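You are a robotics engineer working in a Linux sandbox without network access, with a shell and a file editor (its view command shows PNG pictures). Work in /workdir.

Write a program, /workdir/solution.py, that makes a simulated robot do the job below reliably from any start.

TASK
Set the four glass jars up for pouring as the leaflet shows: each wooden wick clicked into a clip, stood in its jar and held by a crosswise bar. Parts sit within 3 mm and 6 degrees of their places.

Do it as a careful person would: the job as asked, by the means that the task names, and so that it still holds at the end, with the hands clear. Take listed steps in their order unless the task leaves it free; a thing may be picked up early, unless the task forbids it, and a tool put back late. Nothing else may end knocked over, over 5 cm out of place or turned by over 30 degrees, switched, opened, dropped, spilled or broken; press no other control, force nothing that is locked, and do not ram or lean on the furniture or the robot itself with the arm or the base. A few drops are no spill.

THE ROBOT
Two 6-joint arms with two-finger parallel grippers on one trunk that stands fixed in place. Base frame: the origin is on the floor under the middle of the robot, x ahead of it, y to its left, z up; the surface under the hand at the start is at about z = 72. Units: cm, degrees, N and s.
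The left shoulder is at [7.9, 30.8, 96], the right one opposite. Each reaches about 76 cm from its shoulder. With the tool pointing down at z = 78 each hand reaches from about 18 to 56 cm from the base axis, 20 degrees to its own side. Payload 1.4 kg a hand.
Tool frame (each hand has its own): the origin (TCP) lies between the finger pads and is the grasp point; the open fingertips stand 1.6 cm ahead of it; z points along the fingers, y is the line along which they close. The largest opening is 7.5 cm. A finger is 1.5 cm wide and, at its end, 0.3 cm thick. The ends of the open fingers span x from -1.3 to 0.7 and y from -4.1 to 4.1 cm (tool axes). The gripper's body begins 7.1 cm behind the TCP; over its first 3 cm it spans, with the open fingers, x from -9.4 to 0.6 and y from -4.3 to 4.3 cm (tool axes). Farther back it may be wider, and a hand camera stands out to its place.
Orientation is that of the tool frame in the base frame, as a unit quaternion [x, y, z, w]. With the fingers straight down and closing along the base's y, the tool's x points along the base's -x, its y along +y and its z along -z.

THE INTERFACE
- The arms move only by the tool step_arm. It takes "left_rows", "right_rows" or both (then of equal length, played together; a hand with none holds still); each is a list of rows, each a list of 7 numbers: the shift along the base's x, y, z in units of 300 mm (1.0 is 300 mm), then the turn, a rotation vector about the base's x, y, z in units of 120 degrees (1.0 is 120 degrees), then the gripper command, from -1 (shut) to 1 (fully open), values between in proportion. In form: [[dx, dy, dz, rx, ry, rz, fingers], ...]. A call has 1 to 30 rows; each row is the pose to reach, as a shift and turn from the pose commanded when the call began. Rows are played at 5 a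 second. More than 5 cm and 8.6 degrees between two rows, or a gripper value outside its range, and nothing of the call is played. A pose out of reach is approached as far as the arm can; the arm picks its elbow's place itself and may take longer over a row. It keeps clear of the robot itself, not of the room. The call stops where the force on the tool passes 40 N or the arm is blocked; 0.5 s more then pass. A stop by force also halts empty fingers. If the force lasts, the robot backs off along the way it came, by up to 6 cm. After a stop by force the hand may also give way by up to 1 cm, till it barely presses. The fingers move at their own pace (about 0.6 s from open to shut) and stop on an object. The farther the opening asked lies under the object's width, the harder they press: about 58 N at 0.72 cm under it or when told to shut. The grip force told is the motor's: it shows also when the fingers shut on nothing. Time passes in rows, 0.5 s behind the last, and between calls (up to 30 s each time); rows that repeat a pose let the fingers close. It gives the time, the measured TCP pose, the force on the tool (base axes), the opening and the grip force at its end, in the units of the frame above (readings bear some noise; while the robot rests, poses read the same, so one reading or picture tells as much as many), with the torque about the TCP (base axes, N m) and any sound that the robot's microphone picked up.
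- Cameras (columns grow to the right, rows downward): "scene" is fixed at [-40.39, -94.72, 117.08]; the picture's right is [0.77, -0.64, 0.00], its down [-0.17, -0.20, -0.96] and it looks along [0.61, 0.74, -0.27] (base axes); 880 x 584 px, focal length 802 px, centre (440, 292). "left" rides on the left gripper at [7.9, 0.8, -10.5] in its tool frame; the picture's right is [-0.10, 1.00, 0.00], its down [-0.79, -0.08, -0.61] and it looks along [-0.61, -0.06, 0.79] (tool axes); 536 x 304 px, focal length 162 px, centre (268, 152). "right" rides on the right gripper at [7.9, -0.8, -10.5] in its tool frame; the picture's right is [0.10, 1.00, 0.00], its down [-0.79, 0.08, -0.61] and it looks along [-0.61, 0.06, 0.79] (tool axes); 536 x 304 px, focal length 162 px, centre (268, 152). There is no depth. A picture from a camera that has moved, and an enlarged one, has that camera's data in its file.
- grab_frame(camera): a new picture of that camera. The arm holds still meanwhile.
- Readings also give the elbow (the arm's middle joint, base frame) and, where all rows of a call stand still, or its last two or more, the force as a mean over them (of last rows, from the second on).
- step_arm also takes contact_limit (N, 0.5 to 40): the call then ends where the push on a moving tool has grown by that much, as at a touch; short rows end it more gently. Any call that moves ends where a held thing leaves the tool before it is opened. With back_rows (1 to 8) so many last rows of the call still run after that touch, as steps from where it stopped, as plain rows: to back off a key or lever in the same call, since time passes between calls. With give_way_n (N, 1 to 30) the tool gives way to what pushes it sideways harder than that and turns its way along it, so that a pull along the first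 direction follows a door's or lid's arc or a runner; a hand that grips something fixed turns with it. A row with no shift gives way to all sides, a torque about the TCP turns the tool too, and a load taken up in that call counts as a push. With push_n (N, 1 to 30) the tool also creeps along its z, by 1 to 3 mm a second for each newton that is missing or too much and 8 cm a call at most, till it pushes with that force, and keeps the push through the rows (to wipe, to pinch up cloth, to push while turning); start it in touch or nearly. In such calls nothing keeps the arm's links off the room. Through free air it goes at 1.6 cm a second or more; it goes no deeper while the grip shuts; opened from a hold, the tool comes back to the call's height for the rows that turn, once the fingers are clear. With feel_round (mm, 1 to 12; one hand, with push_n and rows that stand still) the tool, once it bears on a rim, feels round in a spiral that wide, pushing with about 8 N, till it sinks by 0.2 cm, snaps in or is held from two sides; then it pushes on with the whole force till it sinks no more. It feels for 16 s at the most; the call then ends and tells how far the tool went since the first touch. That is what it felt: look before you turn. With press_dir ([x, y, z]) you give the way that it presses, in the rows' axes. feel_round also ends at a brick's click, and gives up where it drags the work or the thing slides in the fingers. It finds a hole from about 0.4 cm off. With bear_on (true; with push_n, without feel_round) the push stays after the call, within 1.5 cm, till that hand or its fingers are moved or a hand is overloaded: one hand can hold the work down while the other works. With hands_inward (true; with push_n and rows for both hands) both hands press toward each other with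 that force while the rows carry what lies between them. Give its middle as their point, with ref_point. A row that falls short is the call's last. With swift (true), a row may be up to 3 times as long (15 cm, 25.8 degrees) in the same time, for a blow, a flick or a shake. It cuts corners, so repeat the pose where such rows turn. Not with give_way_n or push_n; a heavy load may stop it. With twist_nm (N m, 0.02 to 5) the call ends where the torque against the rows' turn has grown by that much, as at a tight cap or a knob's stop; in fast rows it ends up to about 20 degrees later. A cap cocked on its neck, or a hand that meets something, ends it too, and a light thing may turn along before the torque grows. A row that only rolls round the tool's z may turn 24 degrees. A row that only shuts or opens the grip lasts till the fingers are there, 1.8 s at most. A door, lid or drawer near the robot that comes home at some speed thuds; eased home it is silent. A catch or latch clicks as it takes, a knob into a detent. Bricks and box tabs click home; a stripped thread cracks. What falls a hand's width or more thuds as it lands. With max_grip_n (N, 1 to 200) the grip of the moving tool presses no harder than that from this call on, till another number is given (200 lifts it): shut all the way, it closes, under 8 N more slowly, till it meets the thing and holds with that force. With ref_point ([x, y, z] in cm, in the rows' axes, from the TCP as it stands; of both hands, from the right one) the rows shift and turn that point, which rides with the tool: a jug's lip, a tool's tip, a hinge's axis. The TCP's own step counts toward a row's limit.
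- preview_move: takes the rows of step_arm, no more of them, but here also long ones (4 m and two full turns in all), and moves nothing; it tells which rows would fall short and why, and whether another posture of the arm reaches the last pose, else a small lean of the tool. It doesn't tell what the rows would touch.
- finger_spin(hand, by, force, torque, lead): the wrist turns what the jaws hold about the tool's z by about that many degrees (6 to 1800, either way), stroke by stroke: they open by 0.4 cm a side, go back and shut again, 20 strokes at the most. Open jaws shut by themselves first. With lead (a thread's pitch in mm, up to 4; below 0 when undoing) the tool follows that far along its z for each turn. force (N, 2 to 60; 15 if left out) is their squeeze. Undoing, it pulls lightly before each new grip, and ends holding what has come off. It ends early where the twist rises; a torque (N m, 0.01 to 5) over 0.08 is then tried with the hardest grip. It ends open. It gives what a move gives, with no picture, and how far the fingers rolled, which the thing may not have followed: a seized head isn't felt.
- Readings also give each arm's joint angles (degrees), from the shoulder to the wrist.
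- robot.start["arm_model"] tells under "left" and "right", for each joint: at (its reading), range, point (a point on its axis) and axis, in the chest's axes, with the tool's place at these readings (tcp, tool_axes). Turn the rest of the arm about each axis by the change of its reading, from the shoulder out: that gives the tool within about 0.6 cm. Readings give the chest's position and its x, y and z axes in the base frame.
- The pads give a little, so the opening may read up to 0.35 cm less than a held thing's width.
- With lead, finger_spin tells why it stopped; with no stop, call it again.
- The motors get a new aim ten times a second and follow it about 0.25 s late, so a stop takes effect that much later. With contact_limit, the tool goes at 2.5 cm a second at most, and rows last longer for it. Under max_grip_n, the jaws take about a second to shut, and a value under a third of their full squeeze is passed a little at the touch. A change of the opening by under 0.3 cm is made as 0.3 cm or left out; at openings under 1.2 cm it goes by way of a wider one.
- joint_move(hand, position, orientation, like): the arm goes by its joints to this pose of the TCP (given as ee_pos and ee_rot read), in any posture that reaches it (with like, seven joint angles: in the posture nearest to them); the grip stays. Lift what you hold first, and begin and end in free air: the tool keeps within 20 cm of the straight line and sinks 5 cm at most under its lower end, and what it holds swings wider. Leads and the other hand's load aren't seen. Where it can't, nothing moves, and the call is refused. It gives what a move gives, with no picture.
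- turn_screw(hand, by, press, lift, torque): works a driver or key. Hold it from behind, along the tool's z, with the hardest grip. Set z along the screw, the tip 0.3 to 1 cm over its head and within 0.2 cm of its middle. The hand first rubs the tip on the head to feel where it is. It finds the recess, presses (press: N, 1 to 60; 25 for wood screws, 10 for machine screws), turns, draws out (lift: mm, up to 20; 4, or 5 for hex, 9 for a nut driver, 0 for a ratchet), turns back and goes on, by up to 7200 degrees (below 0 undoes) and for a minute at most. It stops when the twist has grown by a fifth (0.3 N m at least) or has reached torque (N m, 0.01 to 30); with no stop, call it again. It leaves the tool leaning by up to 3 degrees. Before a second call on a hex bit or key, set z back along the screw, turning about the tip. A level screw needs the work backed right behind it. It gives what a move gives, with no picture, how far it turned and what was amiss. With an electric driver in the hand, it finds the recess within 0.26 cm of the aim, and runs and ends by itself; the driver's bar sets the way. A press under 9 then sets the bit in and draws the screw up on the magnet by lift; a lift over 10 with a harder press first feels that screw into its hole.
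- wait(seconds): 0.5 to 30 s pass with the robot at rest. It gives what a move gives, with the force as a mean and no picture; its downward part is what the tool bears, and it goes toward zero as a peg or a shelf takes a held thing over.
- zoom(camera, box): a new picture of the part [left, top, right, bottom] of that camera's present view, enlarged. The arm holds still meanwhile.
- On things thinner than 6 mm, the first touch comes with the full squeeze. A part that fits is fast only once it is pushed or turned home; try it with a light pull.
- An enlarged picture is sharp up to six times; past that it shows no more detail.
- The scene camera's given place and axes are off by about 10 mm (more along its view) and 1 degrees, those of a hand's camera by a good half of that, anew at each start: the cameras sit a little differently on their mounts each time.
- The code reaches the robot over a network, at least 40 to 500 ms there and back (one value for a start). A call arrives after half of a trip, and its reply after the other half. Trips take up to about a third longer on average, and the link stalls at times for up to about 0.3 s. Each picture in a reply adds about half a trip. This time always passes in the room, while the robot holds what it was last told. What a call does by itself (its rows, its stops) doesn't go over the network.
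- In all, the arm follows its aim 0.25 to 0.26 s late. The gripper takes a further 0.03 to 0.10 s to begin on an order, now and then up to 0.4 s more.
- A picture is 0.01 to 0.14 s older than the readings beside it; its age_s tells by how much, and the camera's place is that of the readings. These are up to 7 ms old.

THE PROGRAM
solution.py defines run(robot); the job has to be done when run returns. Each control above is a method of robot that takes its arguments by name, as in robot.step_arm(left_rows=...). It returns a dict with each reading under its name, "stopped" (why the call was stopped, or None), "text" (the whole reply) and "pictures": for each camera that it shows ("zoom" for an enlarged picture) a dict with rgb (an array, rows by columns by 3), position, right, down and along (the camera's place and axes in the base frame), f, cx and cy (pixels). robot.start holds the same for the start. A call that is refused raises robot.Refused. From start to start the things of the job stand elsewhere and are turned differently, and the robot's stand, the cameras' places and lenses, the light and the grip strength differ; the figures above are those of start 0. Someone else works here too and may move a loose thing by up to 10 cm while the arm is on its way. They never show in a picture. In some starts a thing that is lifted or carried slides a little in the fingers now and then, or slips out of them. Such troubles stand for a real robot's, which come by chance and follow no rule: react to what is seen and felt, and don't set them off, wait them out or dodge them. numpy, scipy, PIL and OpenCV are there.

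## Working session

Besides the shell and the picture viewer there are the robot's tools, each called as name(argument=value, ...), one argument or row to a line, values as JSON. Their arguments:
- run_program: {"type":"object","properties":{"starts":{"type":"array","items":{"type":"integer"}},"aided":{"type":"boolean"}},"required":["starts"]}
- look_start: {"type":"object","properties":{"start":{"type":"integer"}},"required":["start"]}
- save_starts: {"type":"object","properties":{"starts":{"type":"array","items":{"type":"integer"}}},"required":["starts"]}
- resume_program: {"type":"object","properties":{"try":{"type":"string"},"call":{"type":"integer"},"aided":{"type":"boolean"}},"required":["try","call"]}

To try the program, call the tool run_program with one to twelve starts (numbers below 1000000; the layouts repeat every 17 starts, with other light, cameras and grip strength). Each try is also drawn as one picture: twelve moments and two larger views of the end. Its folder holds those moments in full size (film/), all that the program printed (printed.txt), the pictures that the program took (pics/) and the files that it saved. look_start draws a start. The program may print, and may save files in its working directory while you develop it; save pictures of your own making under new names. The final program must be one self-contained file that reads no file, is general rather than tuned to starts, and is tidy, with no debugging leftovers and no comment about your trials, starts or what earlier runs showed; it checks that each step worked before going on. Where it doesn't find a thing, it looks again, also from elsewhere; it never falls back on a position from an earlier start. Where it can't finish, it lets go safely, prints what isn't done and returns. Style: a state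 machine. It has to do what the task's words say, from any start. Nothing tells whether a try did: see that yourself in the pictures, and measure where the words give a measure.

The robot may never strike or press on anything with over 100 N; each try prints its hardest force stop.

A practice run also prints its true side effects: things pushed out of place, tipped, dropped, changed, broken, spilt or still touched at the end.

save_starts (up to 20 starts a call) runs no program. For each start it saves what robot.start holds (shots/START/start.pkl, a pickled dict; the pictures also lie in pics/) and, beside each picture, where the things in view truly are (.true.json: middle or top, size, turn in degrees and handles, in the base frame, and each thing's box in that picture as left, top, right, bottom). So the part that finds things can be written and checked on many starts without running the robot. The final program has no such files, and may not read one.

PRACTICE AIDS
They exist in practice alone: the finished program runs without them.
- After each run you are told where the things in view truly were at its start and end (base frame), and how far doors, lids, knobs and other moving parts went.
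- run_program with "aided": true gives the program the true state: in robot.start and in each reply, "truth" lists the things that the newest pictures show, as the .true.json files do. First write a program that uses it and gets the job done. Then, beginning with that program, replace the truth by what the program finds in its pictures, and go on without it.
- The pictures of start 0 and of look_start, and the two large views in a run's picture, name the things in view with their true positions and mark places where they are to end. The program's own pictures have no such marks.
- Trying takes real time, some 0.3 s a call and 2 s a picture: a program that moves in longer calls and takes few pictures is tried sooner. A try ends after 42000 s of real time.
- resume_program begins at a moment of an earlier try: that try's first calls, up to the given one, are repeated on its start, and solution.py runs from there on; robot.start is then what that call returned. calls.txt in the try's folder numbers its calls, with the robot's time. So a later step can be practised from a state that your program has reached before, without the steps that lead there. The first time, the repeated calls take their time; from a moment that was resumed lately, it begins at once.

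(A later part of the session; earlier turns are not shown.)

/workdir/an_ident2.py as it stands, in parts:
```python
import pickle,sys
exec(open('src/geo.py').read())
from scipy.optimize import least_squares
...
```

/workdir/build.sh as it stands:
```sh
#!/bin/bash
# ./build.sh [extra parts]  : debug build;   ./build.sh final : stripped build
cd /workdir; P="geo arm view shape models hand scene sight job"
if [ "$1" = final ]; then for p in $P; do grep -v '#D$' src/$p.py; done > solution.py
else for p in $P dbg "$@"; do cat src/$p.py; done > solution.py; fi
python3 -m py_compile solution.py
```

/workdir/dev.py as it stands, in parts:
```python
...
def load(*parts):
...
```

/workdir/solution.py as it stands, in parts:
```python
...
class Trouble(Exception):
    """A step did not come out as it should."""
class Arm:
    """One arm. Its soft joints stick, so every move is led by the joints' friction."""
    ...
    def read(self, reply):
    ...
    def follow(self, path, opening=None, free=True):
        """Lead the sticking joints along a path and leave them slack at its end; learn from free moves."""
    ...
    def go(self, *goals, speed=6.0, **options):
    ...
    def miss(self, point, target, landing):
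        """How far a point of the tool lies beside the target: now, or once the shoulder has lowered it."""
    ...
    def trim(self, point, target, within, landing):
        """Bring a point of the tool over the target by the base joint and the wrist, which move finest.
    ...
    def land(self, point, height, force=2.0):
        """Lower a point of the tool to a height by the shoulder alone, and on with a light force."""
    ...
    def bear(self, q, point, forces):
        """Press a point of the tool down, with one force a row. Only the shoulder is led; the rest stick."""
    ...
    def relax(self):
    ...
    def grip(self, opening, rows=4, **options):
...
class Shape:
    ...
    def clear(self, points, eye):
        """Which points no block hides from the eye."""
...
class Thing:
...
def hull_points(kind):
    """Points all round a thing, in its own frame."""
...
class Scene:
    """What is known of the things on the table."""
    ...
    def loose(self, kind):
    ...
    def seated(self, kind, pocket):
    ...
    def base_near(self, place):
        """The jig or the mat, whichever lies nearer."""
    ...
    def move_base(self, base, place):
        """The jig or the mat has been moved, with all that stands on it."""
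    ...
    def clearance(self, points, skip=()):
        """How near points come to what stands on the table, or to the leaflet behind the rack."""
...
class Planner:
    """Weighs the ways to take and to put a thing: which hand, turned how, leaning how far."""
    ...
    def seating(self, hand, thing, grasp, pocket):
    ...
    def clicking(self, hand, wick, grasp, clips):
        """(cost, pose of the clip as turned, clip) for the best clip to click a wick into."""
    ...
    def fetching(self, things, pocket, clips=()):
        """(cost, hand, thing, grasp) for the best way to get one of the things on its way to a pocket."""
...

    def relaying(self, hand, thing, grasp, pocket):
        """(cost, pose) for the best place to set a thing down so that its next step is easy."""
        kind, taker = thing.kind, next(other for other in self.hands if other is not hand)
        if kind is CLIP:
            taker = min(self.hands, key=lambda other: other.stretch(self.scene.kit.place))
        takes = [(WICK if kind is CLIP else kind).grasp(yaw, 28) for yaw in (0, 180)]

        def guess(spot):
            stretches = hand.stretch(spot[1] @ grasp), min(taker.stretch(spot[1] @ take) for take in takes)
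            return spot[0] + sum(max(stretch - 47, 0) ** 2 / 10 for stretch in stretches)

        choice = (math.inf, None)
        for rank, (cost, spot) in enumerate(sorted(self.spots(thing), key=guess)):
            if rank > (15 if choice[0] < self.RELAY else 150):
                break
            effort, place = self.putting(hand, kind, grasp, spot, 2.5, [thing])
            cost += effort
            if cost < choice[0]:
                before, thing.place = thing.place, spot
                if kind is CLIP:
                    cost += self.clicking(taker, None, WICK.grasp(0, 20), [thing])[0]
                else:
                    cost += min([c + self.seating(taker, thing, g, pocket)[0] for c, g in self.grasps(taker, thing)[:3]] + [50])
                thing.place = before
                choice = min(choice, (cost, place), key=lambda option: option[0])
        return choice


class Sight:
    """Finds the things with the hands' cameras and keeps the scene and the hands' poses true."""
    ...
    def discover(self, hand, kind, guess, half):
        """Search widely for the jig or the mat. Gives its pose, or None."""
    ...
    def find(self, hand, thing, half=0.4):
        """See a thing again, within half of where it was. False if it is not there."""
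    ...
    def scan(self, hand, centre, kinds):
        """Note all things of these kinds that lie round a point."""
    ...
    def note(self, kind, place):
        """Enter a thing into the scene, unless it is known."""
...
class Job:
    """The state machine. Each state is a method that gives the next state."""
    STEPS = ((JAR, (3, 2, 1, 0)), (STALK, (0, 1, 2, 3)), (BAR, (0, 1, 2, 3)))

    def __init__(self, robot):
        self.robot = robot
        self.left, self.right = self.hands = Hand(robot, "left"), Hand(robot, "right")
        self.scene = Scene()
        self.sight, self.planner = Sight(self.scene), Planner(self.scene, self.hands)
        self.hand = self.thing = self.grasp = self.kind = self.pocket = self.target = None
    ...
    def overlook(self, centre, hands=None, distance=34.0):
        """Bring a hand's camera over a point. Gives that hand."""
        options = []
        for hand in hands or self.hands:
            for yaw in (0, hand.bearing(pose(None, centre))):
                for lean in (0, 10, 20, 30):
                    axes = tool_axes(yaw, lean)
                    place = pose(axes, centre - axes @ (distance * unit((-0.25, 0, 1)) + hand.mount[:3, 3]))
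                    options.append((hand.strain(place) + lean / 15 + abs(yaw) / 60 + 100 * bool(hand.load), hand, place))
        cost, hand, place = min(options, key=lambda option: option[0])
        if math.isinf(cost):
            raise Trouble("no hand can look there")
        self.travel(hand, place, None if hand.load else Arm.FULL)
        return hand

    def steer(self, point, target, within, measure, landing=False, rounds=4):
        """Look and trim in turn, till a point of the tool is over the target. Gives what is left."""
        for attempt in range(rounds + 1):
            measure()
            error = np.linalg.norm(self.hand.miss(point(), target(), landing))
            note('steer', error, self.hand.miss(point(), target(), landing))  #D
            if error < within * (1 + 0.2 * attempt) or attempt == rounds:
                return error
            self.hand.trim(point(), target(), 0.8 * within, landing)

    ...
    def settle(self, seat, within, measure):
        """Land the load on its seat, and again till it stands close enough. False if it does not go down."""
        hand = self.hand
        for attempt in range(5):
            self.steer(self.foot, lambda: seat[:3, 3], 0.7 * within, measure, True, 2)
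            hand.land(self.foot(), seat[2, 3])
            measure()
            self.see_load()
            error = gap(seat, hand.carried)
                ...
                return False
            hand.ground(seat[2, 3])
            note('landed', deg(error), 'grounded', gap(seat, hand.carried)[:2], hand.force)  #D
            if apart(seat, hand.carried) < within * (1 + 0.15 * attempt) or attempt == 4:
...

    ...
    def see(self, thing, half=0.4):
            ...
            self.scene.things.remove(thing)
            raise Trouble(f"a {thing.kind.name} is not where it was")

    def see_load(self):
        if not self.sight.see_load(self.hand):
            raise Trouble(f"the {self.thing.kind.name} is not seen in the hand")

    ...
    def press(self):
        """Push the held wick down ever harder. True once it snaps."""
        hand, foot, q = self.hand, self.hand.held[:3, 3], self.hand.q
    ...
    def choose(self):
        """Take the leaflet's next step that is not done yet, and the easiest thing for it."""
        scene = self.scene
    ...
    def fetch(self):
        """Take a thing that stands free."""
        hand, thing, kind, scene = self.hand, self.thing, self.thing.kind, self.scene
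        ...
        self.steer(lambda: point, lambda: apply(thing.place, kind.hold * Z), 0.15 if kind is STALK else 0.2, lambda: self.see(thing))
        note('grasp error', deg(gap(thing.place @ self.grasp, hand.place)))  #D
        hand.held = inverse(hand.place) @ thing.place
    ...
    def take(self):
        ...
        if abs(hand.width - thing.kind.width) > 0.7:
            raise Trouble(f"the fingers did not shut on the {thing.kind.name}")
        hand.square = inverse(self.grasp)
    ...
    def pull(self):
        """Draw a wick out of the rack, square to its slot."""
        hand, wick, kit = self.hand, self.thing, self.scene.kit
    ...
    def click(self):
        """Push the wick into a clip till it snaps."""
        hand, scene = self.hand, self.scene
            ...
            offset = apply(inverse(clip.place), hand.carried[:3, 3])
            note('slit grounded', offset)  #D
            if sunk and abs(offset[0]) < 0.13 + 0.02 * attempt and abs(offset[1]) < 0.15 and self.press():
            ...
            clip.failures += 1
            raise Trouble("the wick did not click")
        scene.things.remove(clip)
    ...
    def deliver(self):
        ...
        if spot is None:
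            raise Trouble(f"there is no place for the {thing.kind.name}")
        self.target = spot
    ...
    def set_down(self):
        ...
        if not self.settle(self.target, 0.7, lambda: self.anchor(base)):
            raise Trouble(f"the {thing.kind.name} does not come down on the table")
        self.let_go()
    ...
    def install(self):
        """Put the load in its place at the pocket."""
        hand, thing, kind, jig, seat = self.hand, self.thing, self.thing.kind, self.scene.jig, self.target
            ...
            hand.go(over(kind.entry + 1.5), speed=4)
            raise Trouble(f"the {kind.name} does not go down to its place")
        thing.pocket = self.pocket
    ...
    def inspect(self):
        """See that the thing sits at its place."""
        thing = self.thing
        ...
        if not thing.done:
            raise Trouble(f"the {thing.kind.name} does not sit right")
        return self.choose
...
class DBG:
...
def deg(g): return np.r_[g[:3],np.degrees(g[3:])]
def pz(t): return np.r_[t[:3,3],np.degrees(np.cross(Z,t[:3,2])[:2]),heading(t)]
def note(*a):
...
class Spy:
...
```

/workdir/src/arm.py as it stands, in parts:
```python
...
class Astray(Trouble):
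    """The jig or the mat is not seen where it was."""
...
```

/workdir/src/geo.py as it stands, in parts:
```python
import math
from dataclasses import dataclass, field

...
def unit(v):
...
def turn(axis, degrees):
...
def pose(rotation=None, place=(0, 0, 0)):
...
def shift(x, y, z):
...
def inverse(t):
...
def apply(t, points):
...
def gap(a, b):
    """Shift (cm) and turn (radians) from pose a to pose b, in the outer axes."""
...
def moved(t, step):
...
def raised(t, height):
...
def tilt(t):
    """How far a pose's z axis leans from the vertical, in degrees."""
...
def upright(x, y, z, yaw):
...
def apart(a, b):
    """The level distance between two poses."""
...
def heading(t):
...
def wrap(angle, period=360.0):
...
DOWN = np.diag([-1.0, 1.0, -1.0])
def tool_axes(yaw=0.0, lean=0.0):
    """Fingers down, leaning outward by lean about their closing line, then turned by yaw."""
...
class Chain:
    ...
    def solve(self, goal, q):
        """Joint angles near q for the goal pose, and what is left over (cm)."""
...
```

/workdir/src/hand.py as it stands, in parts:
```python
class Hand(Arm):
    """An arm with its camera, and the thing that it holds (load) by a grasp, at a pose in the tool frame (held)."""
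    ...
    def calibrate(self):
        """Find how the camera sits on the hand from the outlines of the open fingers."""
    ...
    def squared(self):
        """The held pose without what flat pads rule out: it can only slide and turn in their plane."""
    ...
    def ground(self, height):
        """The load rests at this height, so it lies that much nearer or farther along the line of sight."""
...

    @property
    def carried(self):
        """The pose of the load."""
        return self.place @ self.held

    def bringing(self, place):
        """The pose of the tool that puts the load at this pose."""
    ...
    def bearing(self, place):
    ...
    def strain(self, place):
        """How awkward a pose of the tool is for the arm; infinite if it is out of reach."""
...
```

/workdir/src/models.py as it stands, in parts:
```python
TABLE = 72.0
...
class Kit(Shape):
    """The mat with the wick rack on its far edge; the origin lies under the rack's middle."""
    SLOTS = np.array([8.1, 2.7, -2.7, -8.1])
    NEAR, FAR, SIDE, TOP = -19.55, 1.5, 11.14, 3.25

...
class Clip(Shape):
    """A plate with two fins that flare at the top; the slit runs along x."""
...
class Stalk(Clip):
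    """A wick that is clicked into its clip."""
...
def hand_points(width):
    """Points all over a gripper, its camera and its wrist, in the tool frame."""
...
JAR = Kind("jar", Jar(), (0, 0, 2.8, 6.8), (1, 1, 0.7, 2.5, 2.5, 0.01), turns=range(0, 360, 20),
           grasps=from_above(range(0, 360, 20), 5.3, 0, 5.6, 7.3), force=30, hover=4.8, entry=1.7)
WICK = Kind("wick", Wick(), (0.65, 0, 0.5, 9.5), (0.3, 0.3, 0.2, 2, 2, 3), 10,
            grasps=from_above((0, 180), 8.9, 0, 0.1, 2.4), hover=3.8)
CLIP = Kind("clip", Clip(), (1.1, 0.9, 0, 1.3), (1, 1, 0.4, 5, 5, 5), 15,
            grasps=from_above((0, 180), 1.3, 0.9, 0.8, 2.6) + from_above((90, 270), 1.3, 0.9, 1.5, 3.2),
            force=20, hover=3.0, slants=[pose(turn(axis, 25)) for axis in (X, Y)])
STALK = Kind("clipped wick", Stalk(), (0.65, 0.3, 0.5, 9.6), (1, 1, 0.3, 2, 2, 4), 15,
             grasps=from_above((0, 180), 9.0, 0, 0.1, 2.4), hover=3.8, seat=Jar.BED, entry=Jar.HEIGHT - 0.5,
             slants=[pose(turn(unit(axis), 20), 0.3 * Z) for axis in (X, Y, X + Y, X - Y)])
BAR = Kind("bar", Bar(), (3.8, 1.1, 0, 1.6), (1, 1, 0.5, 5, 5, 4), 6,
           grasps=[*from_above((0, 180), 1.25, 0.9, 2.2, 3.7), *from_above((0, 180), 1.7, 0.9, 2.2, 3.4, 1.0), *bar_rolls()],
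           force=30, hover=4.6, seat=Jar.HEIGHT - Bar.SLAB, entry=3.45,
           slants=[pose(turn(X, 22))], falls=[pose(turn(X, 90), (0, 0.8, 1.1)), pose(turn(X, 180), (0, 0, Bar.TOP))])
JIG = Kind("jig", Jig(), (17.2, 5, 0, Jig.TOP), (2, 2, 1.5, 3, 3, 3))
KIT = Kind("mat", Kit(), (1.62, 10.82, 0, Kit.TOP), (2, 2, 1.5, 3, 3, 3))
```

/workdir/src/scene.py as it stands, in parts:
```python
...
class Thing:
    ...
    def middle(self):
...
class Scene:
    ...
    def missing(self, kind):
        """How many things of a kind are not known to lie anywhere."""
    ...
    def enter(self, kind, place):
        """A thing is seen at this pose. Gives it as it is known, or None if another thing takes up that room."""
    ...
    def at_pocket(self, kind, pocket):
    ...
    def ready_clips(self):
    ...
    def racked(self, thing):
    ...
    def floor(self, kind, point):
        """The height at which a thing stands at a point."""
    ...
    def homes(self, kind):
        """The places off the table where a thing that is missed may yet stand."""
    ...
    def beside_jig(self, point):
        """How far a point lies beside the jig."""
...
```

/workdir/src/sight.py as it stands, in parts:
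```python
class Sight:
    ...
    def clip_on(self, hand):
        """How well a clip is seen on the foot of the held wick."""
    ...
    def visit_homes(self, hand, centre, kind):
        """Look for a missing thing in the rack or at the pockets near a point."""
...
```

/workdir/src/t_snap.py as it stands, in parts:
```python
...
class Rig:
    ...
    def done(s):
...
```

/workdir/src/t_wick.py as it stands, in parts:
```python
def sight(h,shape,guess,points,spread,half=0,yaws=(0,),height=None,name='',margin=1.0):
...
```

```bash
cd /workdir && python3 - <<'E'
def sub(path, old, new, count=1):
    s=open(path).read()
    assert old in s, (path, old)
    open(path,'w').write(s.replace(old,new,count))
sub('src/geo.py','from dataclasses import dataclass, field','from collections import Counter\nfrom contextlib import suppress\nfrom dataclasses import dataclass, field, replace')
sub('src/hand.py','''    def bringing(self, place):''','''    @property
    def hold(self):
        """The grasp as it has come out."""
        return replace(self.grasp, tool=inverse(self.held))

    def bringing(self, place):''')
E
cat > src/job.py <<'E'


class Worker:
    """The moves and looks of which the steps are made, by the hand and for the thing that are now at work."""

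    def __init__(self, robot):
        self.left, self.right = self.hands = Hand(robot, "left"), Hand(robot, "right")
        self.scene = Scene()
        self.sight, self.planner = Sight(self.scene), Planner(self.scene, self.hands)
        self.hand, self.thing, self.grasp = self.left, None, None
        self.clue = None    # a point near which something has gone missing

    def park(self, hand):
        place = pose(tool_axes(), (28, 1.08 * hand.shoulder[1], TABLE + 26))
        if apart(hand.place, place) > 8:
            self.cross(hand, place, None)

    def travel(self, goal, opening=None):
        """Go to a pose once the other hand is out of the way."""
        self.park(self.right if self.hand is self.left else self.left)
        self.cross(self.hand, goal, opening)

    def cross(self, hand, goal, opening):
        """Go to a pose as low as one can, over whatever stands between."""
        start, points = hand.place, hand_points(max(hand.width, opening or 0))
        if hand.load:
            points = np.vstack([points, apply(hand.held, hull_points(hand.load.kind))])
        for height in min(start[2, 3], goal[2, 3]) + np.arange(0, 24, 1.5):
            ways = [raised(end, max(height - end[2, 3], 0)) for end in (start, goal)]
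            step = gap(*ways)
            shares = np.linspace(0, 1, 4 + int(apart(*ways) / 1.5 + np.linalg.norm(step[3:]) / 0.15))[1:-1]
            cloud = np.vstack([apply(moved(ways[0], step * share), points) for share in shares])
            if self.scene.clearance(cloud) > 1 and cloud[:, 2].min() > TABLE + 3:
                break
        note('travel', hand.side, pz(goal @ pose(DOWN)), 'height', height, 'q', np.degrees(hand.solve(goal)[0]).round())  #D
        goals = [way for way, end in zip(ways, (start, goal)) if way[2, 3] > end[2, 3] + 0.3]
        hand.go(*goals, goal, speed=14 if hand.load else 24, opening=opening)

    def overlook(self, centre, distance=34.0, hands=None):
        """Bring a camera over a point: that of the hand with a load, or else the handiest."""
        options = []
        for hand in [self.hand] if self.hand.load else hands or self.hands:
            for yaw in (0, hand.bearing(pose(None, centre))):
                for lean in (0, 10, 20, 30):
                    axes = tool_axes(yaw, lean)
                    place = pose(axes, centre - axes @ (distance * unit((-0.25, 0, 1)) + hand.mount[:3, 3]))
                    options.append((hand.strain(place) + lean / 15 + abs(yaw) / 60, hand, place))
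        cost, hand, place = min(options, key=lambda option: option[0])
        if math.isinf(cost):
            raise Trouble("no hand can look there")
        self.hand = hand
        self.travel(place, None if hand.load else Arm.FULL)

    def anchor(self, base, half=0.0):
        if not self.sight.anchor(self.hand, base, half):
            raise Astray(base)

    def see(self, thing, half=0.4):
        if not self.sight.find(self.hand, thing, half):
            self.scene.things.remove(thing)
            self.lose(thing)
            raise Trouble(f"a {thing.kind.name} is not where it was")

    def lose(self, thing):
        thing.pocket, thing.done, self.clue = None, False, np.r_[thing.middle[:2], TABLE]
        self.scene.lost.append(thing)

    def holds(self):
        """Whether the load is still in the hand. The opening tells that of all but a wick."""
        hand = self.hand
        return abs(hand.width - hand.grasp.width) < 0.5 and (self.sight.see_load(hand) or hand.grasp.width > 0.6)

    def see_load(self):
        if not self.holds():
            raise Trouble(f"the {self.thing.kind.name} is not seen in the hand")

    def foot(self):
        return self.hand.held[:3, 3]

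    def steer(self, point, target, within, measure, landing=False, rounds=4):
        """Look and trim in turn, till a point of the tool is over the target."""
        for attempt in range(rounds + 1):
            measure()
            error = np.linalg.norm(self.hand.miss(point(), target(), landing))
            note('steer', error, self.hand.miss(point(), target(), landing))  #D
            if error < within * (1 + 0.2 * attempt) or attempt == rounds:
                return
            self.hand.trim(point(), target(), 0.8 * within, landing)

    def settle(self, seat, within, measure):
        """Land the load on its seat, and again till it stands close enough. False if it does not go down."""
        hand = self.hand
        for attempt in range(5):
            self.steer(self.foot, lambda: seat[:3, 3], 0.7 * within, measure, True, 2)
            hand.land(self.foot(), seat[2, 3])
            measure()
            self.see_load()
            note('landed', deg(gap(seat, hand.carried)), hand.force)  #D
            if hand.carried[2, 3] > seat[2, 3] + 0.5:
                return False
            hand.ground(seat[2, 3])
            note('grounded', gap(seat, hand.carried)[:2])  #D
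            if apart(seat, hand.carried) < within * (1 + 0.15 * attempt) or attempt == 4:
                return True
            hand.go(hand.bringing(raised(seat, 0.45)), speed=3, free=False)

    def take(self):
        """Shut the fingers on the thing, which then lies square between them."""
        hand, thing = self.hand, self.thing
        note('grasp error', deg(gap(thing.place @ self.grasp.tool, hand.place)))  #D
        hand.grasp, hand.held = self.grasp, inverse(hand.place) @ thing.place
        hand.grip(0, 6, max_grip_n=thing.kind.force)
        if abs(hand.width - self.grasp.width) > 0.5:
            raise Trouble(f"the fingers did not shut on the {thing.kind.name}")
        hand.held, hand.load, thing.pocket = hand.squared(), thing, None
        self.scene.things.remove(thing)

    def let_go(self):
        hand, thing, grasp = self.hand, self.thing, self.hand.grasp
        hand.relax()
        hand.grip(min(grasp.opening, max(grasp.width + 1.2, 2.4)), 5)
        thing.place, hand.load = hand.carried, None
        self.scene.things.append(thing)
        if grasp.release is not None:
            thing.place = thing.place @ inverse(grasp.release)
            hand.go(hand.place @ shift(0, 0, -3), speed=5, free=False)
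        hand.go(raised(hand.place, thing.kind.hover), speed=7)

    def press(self):
        """Push the held wick down ever harder. True once it snaps."""
        hand, q = self.hand, self.hand.q
        for force in (8, 12, 16, 20, 24, 28):
            hand.bear(q, self.foot(), [force - 2, force, force])
            if snapped := "snap" in hand.heard:
                break
        note('pressed', force, snapped, hand.force, np.degrees(hand.q - q))  #D
        hand.bear(q, self.foot(), [0.6 * force, 0.3 * force, 0])
        snapped = snapped or "snap" in hand.heard
        hand.relax()
        return snapped

    def recast(self, kind):
        """The held wick has gained a clip, or has left it behind."""
        hand, scene, foot = self.hand, self.scene, self.hand.carried
        if kind is WICK:
            scene.enter(CLIP, upright(*foot[:2, 3], scene.floor(CLIP, foot[:3, 3]), heading(foot)))
        else:
            scene.things = [thing for thing in scene.things if thing.kind is not CLIP or apart(thing.place, foot) > 1.2]
        self.thing.kind, self.thing.tried = kind, []
        grasp = min(kind.grasps, key=lambda grasp: np.linalg.norm(gap(grasp.tool, hand.grasp.tool)))
        hand.grasp, hand.held = grasp, hand.held @ shift(0, 0, Clip.BASE if kind is WICK else -Clip.BASE)

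    def sits(self, thing):
        """Whether a thing at a pocket stands as it should."""
        seat = self.scene.seat(thing.kind, thing.pocket)
        askew = 0 if thing.kind is JAR else wrap(heading(thing.place) - heading(seat), 180)
        level = abs(thing.place[2, 3] - seat[2, 3]) < 0.35 and tilt(thing.place) < 4
        note('RESULT', thing.kind.name, thing.pocket, gap(seat, thing.place)[:3], tilt(thing.place), askew)  #D
        return level and apart(seat, thing.place) < 0.25 and abs(askew) < 4


class Job(Worker):
    """The state machine. Each state is a method that gives the next state."""
    STEPS = [(JAR, pocket) for pocket in (3, 2, 1, 0)] + [(kind, pocket) for kind in (STALK, BAR) for pocket in range(4)]
    PATIENCE = 16   # so many rounds are given to one step

    def __init__(self, robot):
        super().__init__(robot)
        self.refused = robot.Refused
        self.kind, self.pocket = self.STEPS[0]
        self.target, self.trouble, self.reviewed = None, None, False
        self.rounds, self.searches = Counter(), Counter()

    def run(self):
        state = self.explore
        while state:
            note('==', state.__name__, DBG.clock)  #D
            try:
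                state = state()
            except (Trouble, self.refused) as trouble:
                note('TROUBLE', str(trouble))  #D
                print(trouble)
                self.trouble, state = trouble, self.recover

    @property
    def step(self):
        return self.kind, self.pocket

    def explore(self):
        """Calibrate the cameras; find the jig with the left one and the mat with the right one."""
        scene, places = self.scene, []
        for hand, y, kind, guess in ((self.left, 30, JIG, upright(45, 18, TABLE, -90)),
                                     (self.right, -17, KIT, upright(50, -15, TABLE, 0))):
            calibrated, place = False, None
            for ahead, aside in ((0, 0), (5, -7), (-4, 6), (7, 5), (-4, -8)):
                hand.go(pose(tool_axes(), (33 + ahead, y + aside, TABLE + 28)), speed=24, opening=Arm.FULL)
                calibrated = calibrated or hand.calibrate()
                place = self.sight.discover(hand, kind, guess, (18, 22)) if calibrated else None
                if place is not None:
                    break
            else:
                print(f"the {kind.name} is not found")
                return self.finish
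            places.append(place)
        scene.jig, scene.kit = Thing(JIG, places[0]), Thing(KIT, places[1])
        scene.things += [Thing(WICK, place) for place in scene.homes(WICK)]
        centre = apply(scene.kit.place, Kit.MIDDLE)
        self.overlook(centre, hands=[self.right])
        self.anchor(scene.kit, 3)
        self.sight.tie(self.right, self.left)
        self.sight.scan(self.right, centre, (BAR, CLIP))
        return self.choose

    def choose(self):
        """Take the leaflet's next step that is not done yet, and the easiest thing for it."""
        scene = self.scene
        hopeless = [pocket for (_, pocket), rounds in self.rounds.items() if rounds > self.PATIENCE]
        todo = [step for step in self.STEPS if not scene.seated(*step) and step[1] not in hopeless]
        if not todo:
            return self.finish if self.reviewed else self.review
        self.kind, self.pocket = todo[0]
        self.rounds[self.step] += 1
        if self.kind is JAR and not self.searches[self.step]:
            return self.search
        amiss = [thing for thing in scene.things if thing.pocket == self.pocket and not thing.done]
        wanted = [scene.loose(kind) for kind in ((STALK, WICK, CLIP) if self.kind is STALK else (self.kind,))]
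        for things in [[max(amiss, key=lambda thing: thing.kind.seat)]] if amiss else wanted:
            cost, hand, self.thing, self.grasp = self.planner.fetching(things, self.pocket)
            if hand:
                self.hand = hand
                note('chosen', self.pocket, hand.side, self.thing.kind.name, cost, pz(self.thing.place), 'lean', tilt(self.grasp.tool @ pose(DOWN)))  #D
                return self.pull if scene.racked(self.thing) else self.fetch
        return self.search

    def search(self):
        """Look for things near a clue, or else where such things lie, each time from elsewhere."""
        scene, count = self.scene, self.searches[self.step]
        self.searches[self.step] += 1
        mat, jig = apply(scene.kit.place, Kit.MIDDLE), scene.jig.place[:3, 3] - 4 * X
        tray = apply(scene.jig.place, (-8, 0, 0)) + 22 * Y
        centres = [tray, tray, jig] if self.kind is JAR else [mat, (mat + jig) / 2, jig]
        centre = centres[count % 3] if self.clue is None else self.clue
        centre, self.clue = centre + turn(Z, 140 * count) @ X * min(count, 4), None
        self.overlook(centre, 36 - 3 * (count % 4))
        self.anchor(scene.base_near(centre), 3)
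        loads = [self.hand.load.kind] if self.hand.load else []
        kinds = [JAR] if self.kind is JAR else [kind for kind in (STALK, WICK) if scene.missing(kind) > len(loads)]
        for kind in kinds + [BAR] * (self.kind is BAR):
            self.sight.visit_homes(self.hand, centre, kind)
        self.sight.scan(self.hand, centre, kinds + [BAR, CLIP] * (self.kind is not JAR))
        return self.resume

    def resume(self):
        if self.clue is not None:
            return self.search
        return self.deliver if self.hand.load else self.choose

    def fetch(self):
        """Take a thing that stands free."""
        hand, thing, kind, scene = self.hand, self.thing, self.thing.kind, self.scene
        planned = thing.place

        def hover():
            return raised(thing.place @ self.grasp.tool, kind.hover)

        self.travel(hover(), self.grasp.opening)
        on_tray = kind is JAR and scene.beside_jig(thing.middle) > 3
        if not on_tray:
            self.sight.anchor(hand, scene.base_near(thing.middle), 2.5)
        self.see(thing, 2.5)
        if on_tray and tilt(thing.place) < 10:
            thing.place = hand.level(thing.place, TABLE + 0.4)
        if np.linalg.norm(gap(planned, thing.place) / np.repeat([2.2, 0.35], 3)) > 1:
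            self.clue = np.r_[thing.middle[:2], TABLE]
            return self.resume
        if np.linalg.norm(gap(hand.place, hover()) / np.repeat([0.4, 0.04], 3)) > 1:
            hand.go(hover(), speed=10)
            self.see(thing, 0.8)
        hand.go(thing.place @ self.grasp.tool)
        self.steer(lambda: Z / 2, lambda: apply(thing.place @ self.grasp.tool, Z / 2), 0.15 if kind is STALK else 0.2,
                   lambda: self.see(thing))
        self.take()
        hand.go(raised(hand.place, 2.5), speed=5)
        return self.deliver

    def pull(self):
        """Draw a wick out of the rack, square to its slot."""
        hand, wick, kit = self.hand, self.thing, self.scene.kit
        goal, point = wick.place @ self.grasp.tool, apply(inverse(self.grasp.tool), 2 * Z)
        self.travel(raised(goal, WICK.hover), self.grasp.opening)
        self.anchor(kit, 2.5)
        hand.go(raised(goal, WICK.hover - 0.6), speed=8)
        self.anchor(kit)
        hand.go(goal)
        self.anchor(kit)
        if np.linalg.norm(gap(hand.place, goal)[3:]) > math.radians(1.0):
            hand.go(goal)
        self.steer(lambda: point, lambda: apply(wick.place, 2 * Z), 0.1, lambda: self.anchor(kit))
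        self.take()
        gripped = hand.q
        hand.go(raised(hand.place, 4.5), speed=4, free=False)
        if not self.sight.anchor(hand, kit) or hand.carried[2, 3] < wick.place[2, 3] + 2.8:
            hand.follow(np.linspace(hand.q, gripped, 9)[1:], free=False)
            hand.grip(self.grasp.opening)
            hand.load = None
            self.scene.things.append(wick)
            raise Trouble("the wick did not come out of the rack")
        return self.deliver

    def deliver(self):
        """See what is held and send it on: a wick to a clip, the rest to the pocket or to a spot for the other hand."""
        hand, thing, planner = self.hand, self.thing, self.planner
        if thing.kind in (WICK, STALK):
            self.sight.see_load(hand)
            kind = STALK if self.sight.clip_on(hand) > (0.42 if thing.kind is STALK else 0.6) else WICK
            if kind is not thing.kind:
                self.recast(kind)
        self.see_load()
        patient = self.rounds[self.step] <= self.PATIENCE
        if thing.kind is WICK:
            return self.click if patient else self.abandon
        direct, self.target = math.inf, None
        if patient and thing.kind is self.kind and len(thing.tried) % 3 < 2:
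            direct, self.target = planner.seating(hand, thing, hand.hold, self.pocket)
        note('seating', direct)  #D
        if direct < Planner.RELAY + 0.5:
            return self.install
        relay, spot = planner.relaying(hand, thing, hand.hold, self.pocket)
        note('relaying', relay)  #D
        if direct < relay + Planner.RELAY:
            return self.install
        if spot is None:
            raise Trouble(f"there is no place for the {thing.kind.name}")
        self.target = spot
        return self.set_down

    def click(self):
        """Push the wick into a clip till it snaps."""
        hand, scene = self.hand, self.scene
        cost, place, clip = self.planner.clicking(hand, self.thing, hand.hold, scene.ready_clips() or scene.loose(CLIP))
        if math.isinf(cost):
            self.rounds[self.step] += 1
            return self.search
        clip.place = place

        def over(height):
            return hand.bringing(raised(upright(*clip.place[:3, 3], heading(clip.place)), Clip.BASE + height))

        def along_slit():
            across, aim = clip.place[:2, 1], apply(clip.place, 0.35 * Z)
            return aim + np.r_[across * (across @ hand.miss(self.foot(), aim, True)), 0]

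        self.travel(over(3.4))
        self.anchor(scene.base_near(clip.middle), 2.5)
        self.see(clip, 2.5)
        if tilt(clip.place) > 10:
            raise Trouble("the clip does not lie flat")
        self.see_load()
        for attempt in range(5):
            hand.go(over(1.9))
            self.steer(self.foot, lambda: clip.place[:3, 3], 0.12, lambda: self.see(clip))
            hand.go(over(0.85), speed=3, free=False)
            self.steer(self.foot, along_slit, 0.09, lambda: self.see(clip), True, 2)
            hand.land(self.foot(), clip.place[2, 3] + Clip.REST)
            self.see(clip)
            note('slit', apply(inverse(clip.place), hand.carried[:3, 3]))  #D
            if hand.carried[2, 3] < clip.place[2, 3] + 0.6:
                hand.ground(clip.place[2, 3] + Clip.REST)
                along, across, _ = np.abs(apply(inverse(clip.place), hand.carried[:3, 3]))
                note('slit grounded', along, across)  #D
                if along < 0.13 + 0.02 * attempt and across < 0.15:
                    if not self.press():
                        break
                    self.recast(STALK)
                    hand.go(raised(hand.place, 2.5), speed=5)
                    return self.deliver
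        clip.tried.append(hand.grasp)
        raise Trouble("the wick did not click")

    def set_down(self):
        """Stand the load on a free spot."""
        hand, thing, base = self.hand, self.thing, self.scene.base_near(self.target[:3, 3])
        self.travel(hand.bringing(raised(self.target, 2.5)))
        self.anchor(base, 2.5)
        self.see_load()
        hand.go(hand.bringing(raised(self.target, 0.5)))
        if not self.settle(self.target, 0.7, lambda: self.anchor(base)):
            self.scene.blocked.append(self.target)
            raise Trouble(f"the {thing.kind.name} does not come down on the table")
        self.let_go()
        self.see(thing, 1.2 if hand.grasp.release is None else 3.0)
        thing.tried = []
        return self.choose

    def install(self):
        """Put the load in its place at the pocket."""
        hand, thing, kind, jig, seat = self.hand, self.thing, self.thing.kind, self.scene.jig, self.target

        def over(height):
            return hand.bringing(raised(seat, height))

        def measure():
            self.anchor(jig)

        self.travel(over(kind.entry + 1.5))
        self.anchor(jig, 2.5)
        self.see_load()
        hand.go(over(kind.entry + 0.6))
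        if kind is JAR:
            self.steer(self.foot, lambda: apply(seat, (kind.entry - 0.1) * Z), 0.07, measure, True)
            hand.land(self.foot(), seat[2, 3] + kind.entry - 0.4, 1.0)
            note('entered', deg(gap(seat, hand.carried)))  #D
            hand.go(over(-0.25), speed=2.5, free=False)
            measure()
            self.see_load()
            note('seated', deg(gap(seat, hand.carried)), hand.force)  #D
            down = hand.carried[2, 3] < seat[2, 3] + 0.4
        elif kind is STALK:
            self.steer(self.foot, lambda: seat[:3, 3], 0.4, measure)
            hand.go(over(0.6))
            down = self.settle(seat, 0.11, measure)
        else:
            stalk = self.scene.at_pocket(STALK, self.pocket)
            self.steer(self.foot, lambda: apply(stalk.place, Stalk.HEIGHT * Z), 0.13, measure)
            hand.go(over(1.2), speed=3, free=False)
            self.steer(self.foot, lambda: seat[:3, 3], 0.1, measure)
            hand.go(over(0.4), speed=3, free=False)
            down = self.settle(seat, 0.2, measure)
        if not down:
            raise Trouble(f"the {kind.name} does not go down to its place")
        thing.pocket = self.pocket
        self.let_go()
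        return self.inspect

    def inspect(self):
        """See that the thing sits at its place."""
        thing = self.thing
        self.anchor(self.scene.jig)
        self.see(thing, 0.6)
        thing.done = self.sits(thing)
        if thing.kind is BAR:  #D
            stalk = replace(self.scene.at_pocket(STALK, self.pocket)); self.sight.find(self.hand, stalk); self.sits(stalk)  #D
        if not thing.done:
            raise Trouble(f"the {thing.kind.name} does not sit right")
        return self.choose

    def review(self):
        """Look the whole work over once more."""
        scene, self.reviewed = self.scene, True
        for x in (-8.2, 8.2):
            self.overlook(apply(scene.jig.place, (x, 0, 8)), 24)
            self.anchor(scene.jig, 3)
            for thing in scene.things:
                if thing.done and thing.kind is not JAR:
                    copy = replace(thing)
                    self.sight.find(self.hand, copy)
                    self.sits(copy)
        return self.choose

    def recover(self):
        """After trouble: see what the hand still holds, and get it clear."""
        hand, trouble = self.hand, self.trouble
        self.rounds[self.step] += 1
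        if self.rounds[self.step] > self.PATIENCE + 8 or self.scene.jig is None:
            return self.finish
        if self.thing:
            self.thing.tried.append(self.grasp)
        hand.relax()
        if hand.load and not isinstance(trouble, Slip):
            hand.go(raised(hand.place, 4), speed=4, free=False)
            if self.holds():
                if self.rounds[self.step] > self.PATIENCE + 4:
                    return self.abandon
                return self.relocate if isinstance(trouble, Astray) else self.resume
        if hand.load:
            hand.load.place = hand.carried
            self.lose(hand.load)
            hand.load = None
        hand.grip(min(max(hand.opening, hand.width + 1.2, 2.4), Arm.FULL))
        hand.go(raised(hand.place, max(TABLE + 15 - hand.place[2, 3], 1)), speed=7)
        return self.relocate if isinstance(trouble, Astray) else self.resume

    def relocate(self):
        """Look for the jig or the mat from farther off; it may have been moved."""
        base, count = self.trouble.base, self.rounds[self.step]
        centre = apply(base.place, Kit.MIDDLE if base.kind is KIT else (0, 0, 0))
        self.overlook(centre + turn(Z, 140 * count) @ X * 4)
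        if not self.sight.anchor(self.hand, base, 3):
            place = self.sight.discover(self.hand, base.kind, base.place, (12, 12))
            if place is None:
                raise Astray(base)
            self.scene.move_base(base, place)
        return self.resume

    def abandon(self):
        """Lower the load onto what lies under it and let go."""
        hand, foot = self.hand, self.hand.carried[:3, 3]
        hand.go(raised(hand.place, self.scene.floor(self.thing.kind, foot) - foot[2]), speed=4, free=False)
        self.let_go()
        return self.choose

    def finish(self):
        """Get the hands clear and tell what is not done."""
        for hand in self.hands if self.scene.jig else ():
            with suppress(Trouble, self.refused):
                self.park(hand)
        undone = [f"{kind.name} at pocket {pocket + 1}" for kind, pocket in self.STEPS if not self.scene.seated(kind, pocket)]
        print("not done: " + ", ".join(undone) if undone else "all four jars are set up")


def run(robot):
    robot = Spy(robot)  #D
    Job(robot).run()
E
sed -i 's/    NEAR, FAR, SIDE, TOP = -19.55, 1.5, 11.14, 3.25/&\n    MIDDLE = (-11.5, 0.0, 0.0)/' src/models.py
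./build.sh && python3 -m pyflakes solution.py 2>/dev/null | head
```

```text
(no output)
```

run_program(
  starts=[0,1,10,7],
)

```text
start 0: the program ran to its end; ended at 1020 s after 878 calls; force stops 0; side effects: none; picture: runs/023_start0/film.png
truly, at the start (base frame, cm): pouring jig middle [44.3, 13.1, 73.4], turned -95.0 degrees; glass jar middle [36.9, 48.6, 75.8], turned -90.0 degrees; wick clip middle [43.0, -11.4, 73.4], turned 0.0 degrees; centring bar middle [27.7, -6.7, 72.8], turned 89.0 degrees; glass jar middle [36.9, 39.4, 75.8], turned -90.0 degrees; wick clip middle [43.0, -16.8, 73.4], turned 0.0 degrees; centring bar middle [34.7, -16.8, 73.6], turned 0.0 degrees; glass jar middle [46.1, 39.4, 75.8], turned -90.0 degrees; wick clip middle [43.0, -22.2, 73.4], turned 0.0 degrees; centring bar middle [34.7, -22.2, 73.6], turned 0.0 degrees; glass jar middle [46.1, 48.6, 75.8], turned -90.0 degrees; wick clip middle [43.0, -27.6, 73.4], turned 0.0 degrees; centring bar middle [35.4, -29.8, 73.6], turned 36.0 degrees; wooden wick middle [49.0, -11.3, 77.5], turned 0.0 degrees; wooden wick middle [49.0, -16.9, 77.5], turned 0.0 degrees; wooden wick middle [49.0, -22.1, 77.5], turned 0.0 degrees
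truly, at the end (base frame, cm): pouring jig middle [44.3, 13.1, 73.4], turned -95.0 degrees; glass jar middle [44.7, 17.2, 76.4], turned -175.0 degrees; wick clip middle [45.4, 25.4, 74.1], turned -5.0 degrees; centring bar middle [45.3, 25.5, 79.9], turned 175.0 degrees; glass jar middle [45.3, 25.4, 76.4], turned -155.0 degrees; wick clip middle [44.7, 17.2, 74.1], turned -5.0 degrees; centring bar middle [44.6, 17.2, 79.9], turned -5.0 degrees; glass jar middle [43.2, 0.8, 76.4], turned -156.0 degrees; wick clip middle [43.6, 9.5, 74.4], turned 14.0 degrees; centring bar middle [43.9, 9.0, 79.9], turned -6.0 degrees; glass jar middle [43.9, 9.0, 76.4], turned -114.0 degrees; wick clip middle [43.3, 0.9, 74.1], turned -5.0 degrees; centring bar middle [43.2, 0.8, 79.9], turned -5.0 degrees; wooden wick middle [45.4, 25.4, 78.4], turned -5.0 degrees; wooden wick middle [44.7, 17.2, 78.4], turned -5.0 degrees; wooden wick middle [44.0, 8.1, 78.4], turned 14.0 degrees
the bar does not go down to its place
the bar does not go down to its place
the bar does not go down to its place
the bar does not go down to its place
all four jars are set up

start 1: the program ran to its end; ended at 846 s after 697 calls; force stops 0; side effects: none; picture: runs/023_start1/film.png
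truly, at the start (base frame, cm): pouring jig middle [48.8, 9.6, 73.4], turned -88.0 degrees; glass jar middle [46.9, 43.6, 75.8], turned -90.0 degrees; wick clip middle [52.6, -15.4, 73.4], turned -56.0 degrees; centring bar middle [40.7, -14.3, 73.2], turned 105.0 degrees; glass jar middle [46.9, 34.4, 75.8], turned -90.0 degrees; wick clip middle [48.6, -22.3, 73.4], turned -8.0 degrees; centring bar middle [39.6, -21.8, 73.2], turned -13.0 degrees; glass jar middle [54.6, 35.1, 75.8], turned -157.0 degrees; wick clip middle [53.9, -26.1, 73.4], turned -73.0 degrees; centring bar middle [44.7, -27.2, 73.6], turned 0.0 degrees; glass jar middle [56.1, 43.6, 75.8], turned -90.0 degrees; wick clip middle [58.7, -37.3, 72.6], turned -147.0 degrees; centring bar middle [42.3, -37.4, 73.1], turned 177.0 degrees; wooden wick middle [59.0, -16.3, 77.5], turned 0.0 degrees; wooden wick middle [59.0, -21.9, 77.5], turned 0.0 degrees; wooden wick middle [59.0, -27.1, 77.5], turned 0.0 degrees
truly, at the end (base frame, cm): pouring jig middle [48.8, 9.6, 73.4], turned -88.0 degrees; glass jar middle [48.6, 13.7, 76.4], turned -128.0 degrees; wick clip middle [48.5, 21.8, 74.1], turned -178.0 degrees; centring bar middle [48.4, 21.9, 79.9], turned -178.0 degrees; glass jar middle [49.2, -2.6, 76.4], turned -168.0 degrees; wick clip middle [48.7, 13.7, 74.1], turned 2.0 degrees; centring bar middle [49.0, 5.6, 79.9], turned 2.0 degrees; glass jar middle [48.9, 5.5, 76.4], turned 165.0 degrees; wick clip middle [49.0, 5.4, 74.2], turned 2.0 degrees; centring bar middle [48.7, 13.8, 79.9], turned -178.0 degrees; glass jar middle [48.4, 21.8, 76.4], turned -88.0 degrees; centring bar middle [49.2, -2.6, 79.9], turned -178.0 degrees; wooden wick middle [48.5, 21.8, 78.4], turned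 -178.0 degrees; wooden wick middle [48.7, 13.7, 78.4], turned 2.0 degrees; wooden wick middle [49.0, 5.5, 78.4], turned 2.0 degrees; wooden wick middle [49.3, -2.6, 78.4], turned 2.0 degrees
all four jars are set up

start 10: the program ran to its end; ended at 1375 s after 860 calls; force stops 0; side effects: none; picture: runs/023_start10/film.png
truly, at the start (base frame, cm): pouring jig middle [47.1, 8.1, 73.4], turned -89.0 degrees; glass jar middle [41.9, 43.6, 75.8], turned -90.0 degrees; wick clip middle [48.0, -16.4, 73.4], turned 0.0 degrees; centring bar middle [33.6, -13.0, 72.9], turned -118.0 degrees; glass jar middle [41.9, 34.4, 75.8], turned -90.0 degrees; wick clip middle [48.0, -21.8, 73.4], turned 0.0 degrees; centring bar middle [39.7, -21.8, 73.6], turned 0.0 degrees; glass jar middle [51.1, 34.4, 75.8], turned -90.0 degrees; wick clip middle [50.4, -28.2, 73.4], turned 146.0 degrees; centring bar middle [39.7, -27.2, 73.6], turned 0.0 degrees; glass jar middle [51.1, 43.6, 75.8], turned -90.0 degrees; wick clip middle [49.0, -36.6, 73.1], turned 82.0 degrees; centring bar middle [38.9, -37.9, 73.2], turned -165.0 degrees; wooden wick middle [54.0, -16.3, 77.5], turned 0.0 degrees; wooden wick middle [54.0, -21.9, 77.5], turned 0.0 degrees; wooden wick middle [54.0, -27.1, 77.5], turned 0.0 degrees
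truly, at the end (base frame, cm): pouring jig middle [47.1, 8.1, 73.4], turned -89.0 degrees; glass jar middle [47.0, 20.4, 76.4], turned -71.0 degrees; wick clip middle [47.1, 20.5, 74.1], turned -180.0 degrees; centring bar middle [47.3, -4.2, 79.9], turned 0.0 degrees; glass jar middle [47.1, 4.0, 76.4], turned -110.0 degrees; wick clip middle [47.2, 12.2, 74.1], turned -180.0 degrees; centring bar middle [46.9, 20.4, 79.9], turned -180.0 degrees; glass jar middle [47.2, -4.2, 76.4], turned -171.0 degrees; wick clip middle [47.1, 4.0, 74.1], turned -179.0 degrees; centring bar middle [47.0, 12.3, 79.9], turned -180.0 degrees; glass jar middle [47.1, 12.3, 76.4], turned -151.0 degrees; wick clip middle [47.4, -4.1, 74.1], turned -180.0 degrees; centring bar middle [47.1, 4.0, 79.9], turned -179.0 degrees; wooden wick middle [47.1, 20.5, 78.4], turned -180.0 degrees; wooden wick middle [47.2, 12.2, 78.4], turned -180.0 degrees; wooden wick middle [47.1, 4.0, 78.4], turned 1.0 degrees
a clip is not where it was
a bar is not where it was
all four jars are set up

start 7: the program ran to its end; ended at 866 s after 716 calls; force stops 0; side effects: none; picture: runs/023_start7/film.png
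truly, at the start (base frame, cm): pouring jig middle [49.4, 11.1, 73.4], turned -90.0 degrees; glass jar middle [41.9, 48.6, 75.8], turned -90.0 degrees; wick clip middle [48.0, -11.4, 73.4], turned 0.0 degrees; centring bar middle [39.1, -9.4, 73.2], turned -86.0 degrees; glass jar middle [43.3, 41.1, 75.8], turned 106.0 degrees; wick clip middle [48.0, -16.8, 73.4], turned 0.0 degrees; centring bar middle [39.7, -16.8, 73.6], turned 0.0 degrees; glass jar middle [51.1, 39.4, 75.8], turned -90.0 degrees; wick clip middle [48.0, -22.2, 73.4], turned 0.0 degrees; centring bar middle [36.8, -24.0, 73.2], turned -5.0 degrees; glass jar middle [51.1, 48.6, 75.8], turned -90.0 degrees; wick clip middle [49.7, -32.3, 72.6], turned -81.0 degrees; centring bar middle [34.9, -31.3, 73.2], turned -145.0 degrees; wooden wick middle [54.0, -11.3, 77.5], turned 0.0 degrees; wooden wick middle [54.0, -16.9, 77.5], turned 0.0 degrees; wooden wick middle [54.0, -22.1, 77.5], turned 0.0 degrees
truly, at the end (base frame, cm): pouring jig middle [49.4, 11.1, 73.4], turned -90.0 degrees; glass jar middle [49.3, 23.5, 76.4], turned -91.0 degrees; wick clip middle [49.2, 23.5, 74.1], turned -180.0 degrees; centring bar middle [49.3, 23.4, 79.9], turned 0.0 degrees; glass jar middle [49.3, 7.1, 76.4], turned 4.0 degrees; wick clip middle [49.4, 15.3, 74.1], turned 180.0 degrees; centring bar middle [49.3, 15.3, 79.9], turned 0.0 degrees; glass jar middle [49.4, -1.1, 76.4], turned -130.0 degrees; wick clip middle [49.3, 7.2, 74.1], turned 180.0 degrees; centring bar middle [49.3, 7.2, 79.9], turned -1.0 degrees; glass jar middle [49.3, 15.2, 76.4], turned -91.0 degrees; wick clip middle [49.5, -1.2, 74.1], turned 0.0 degrees; centring bar middle [49.4, -1.2, 79.9], turned -180.0 degrees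; wooden wick middle [49.2, 23.5, 78.4], turned -180.0 degrees; wooden wick middle [49.4, 15.3, 78.4], turned 180.0 degrees; wooden wick middle [49.3, 7.2, 78.4], turned 180.0 degrees
the wick did not click
all four jars are set up
```

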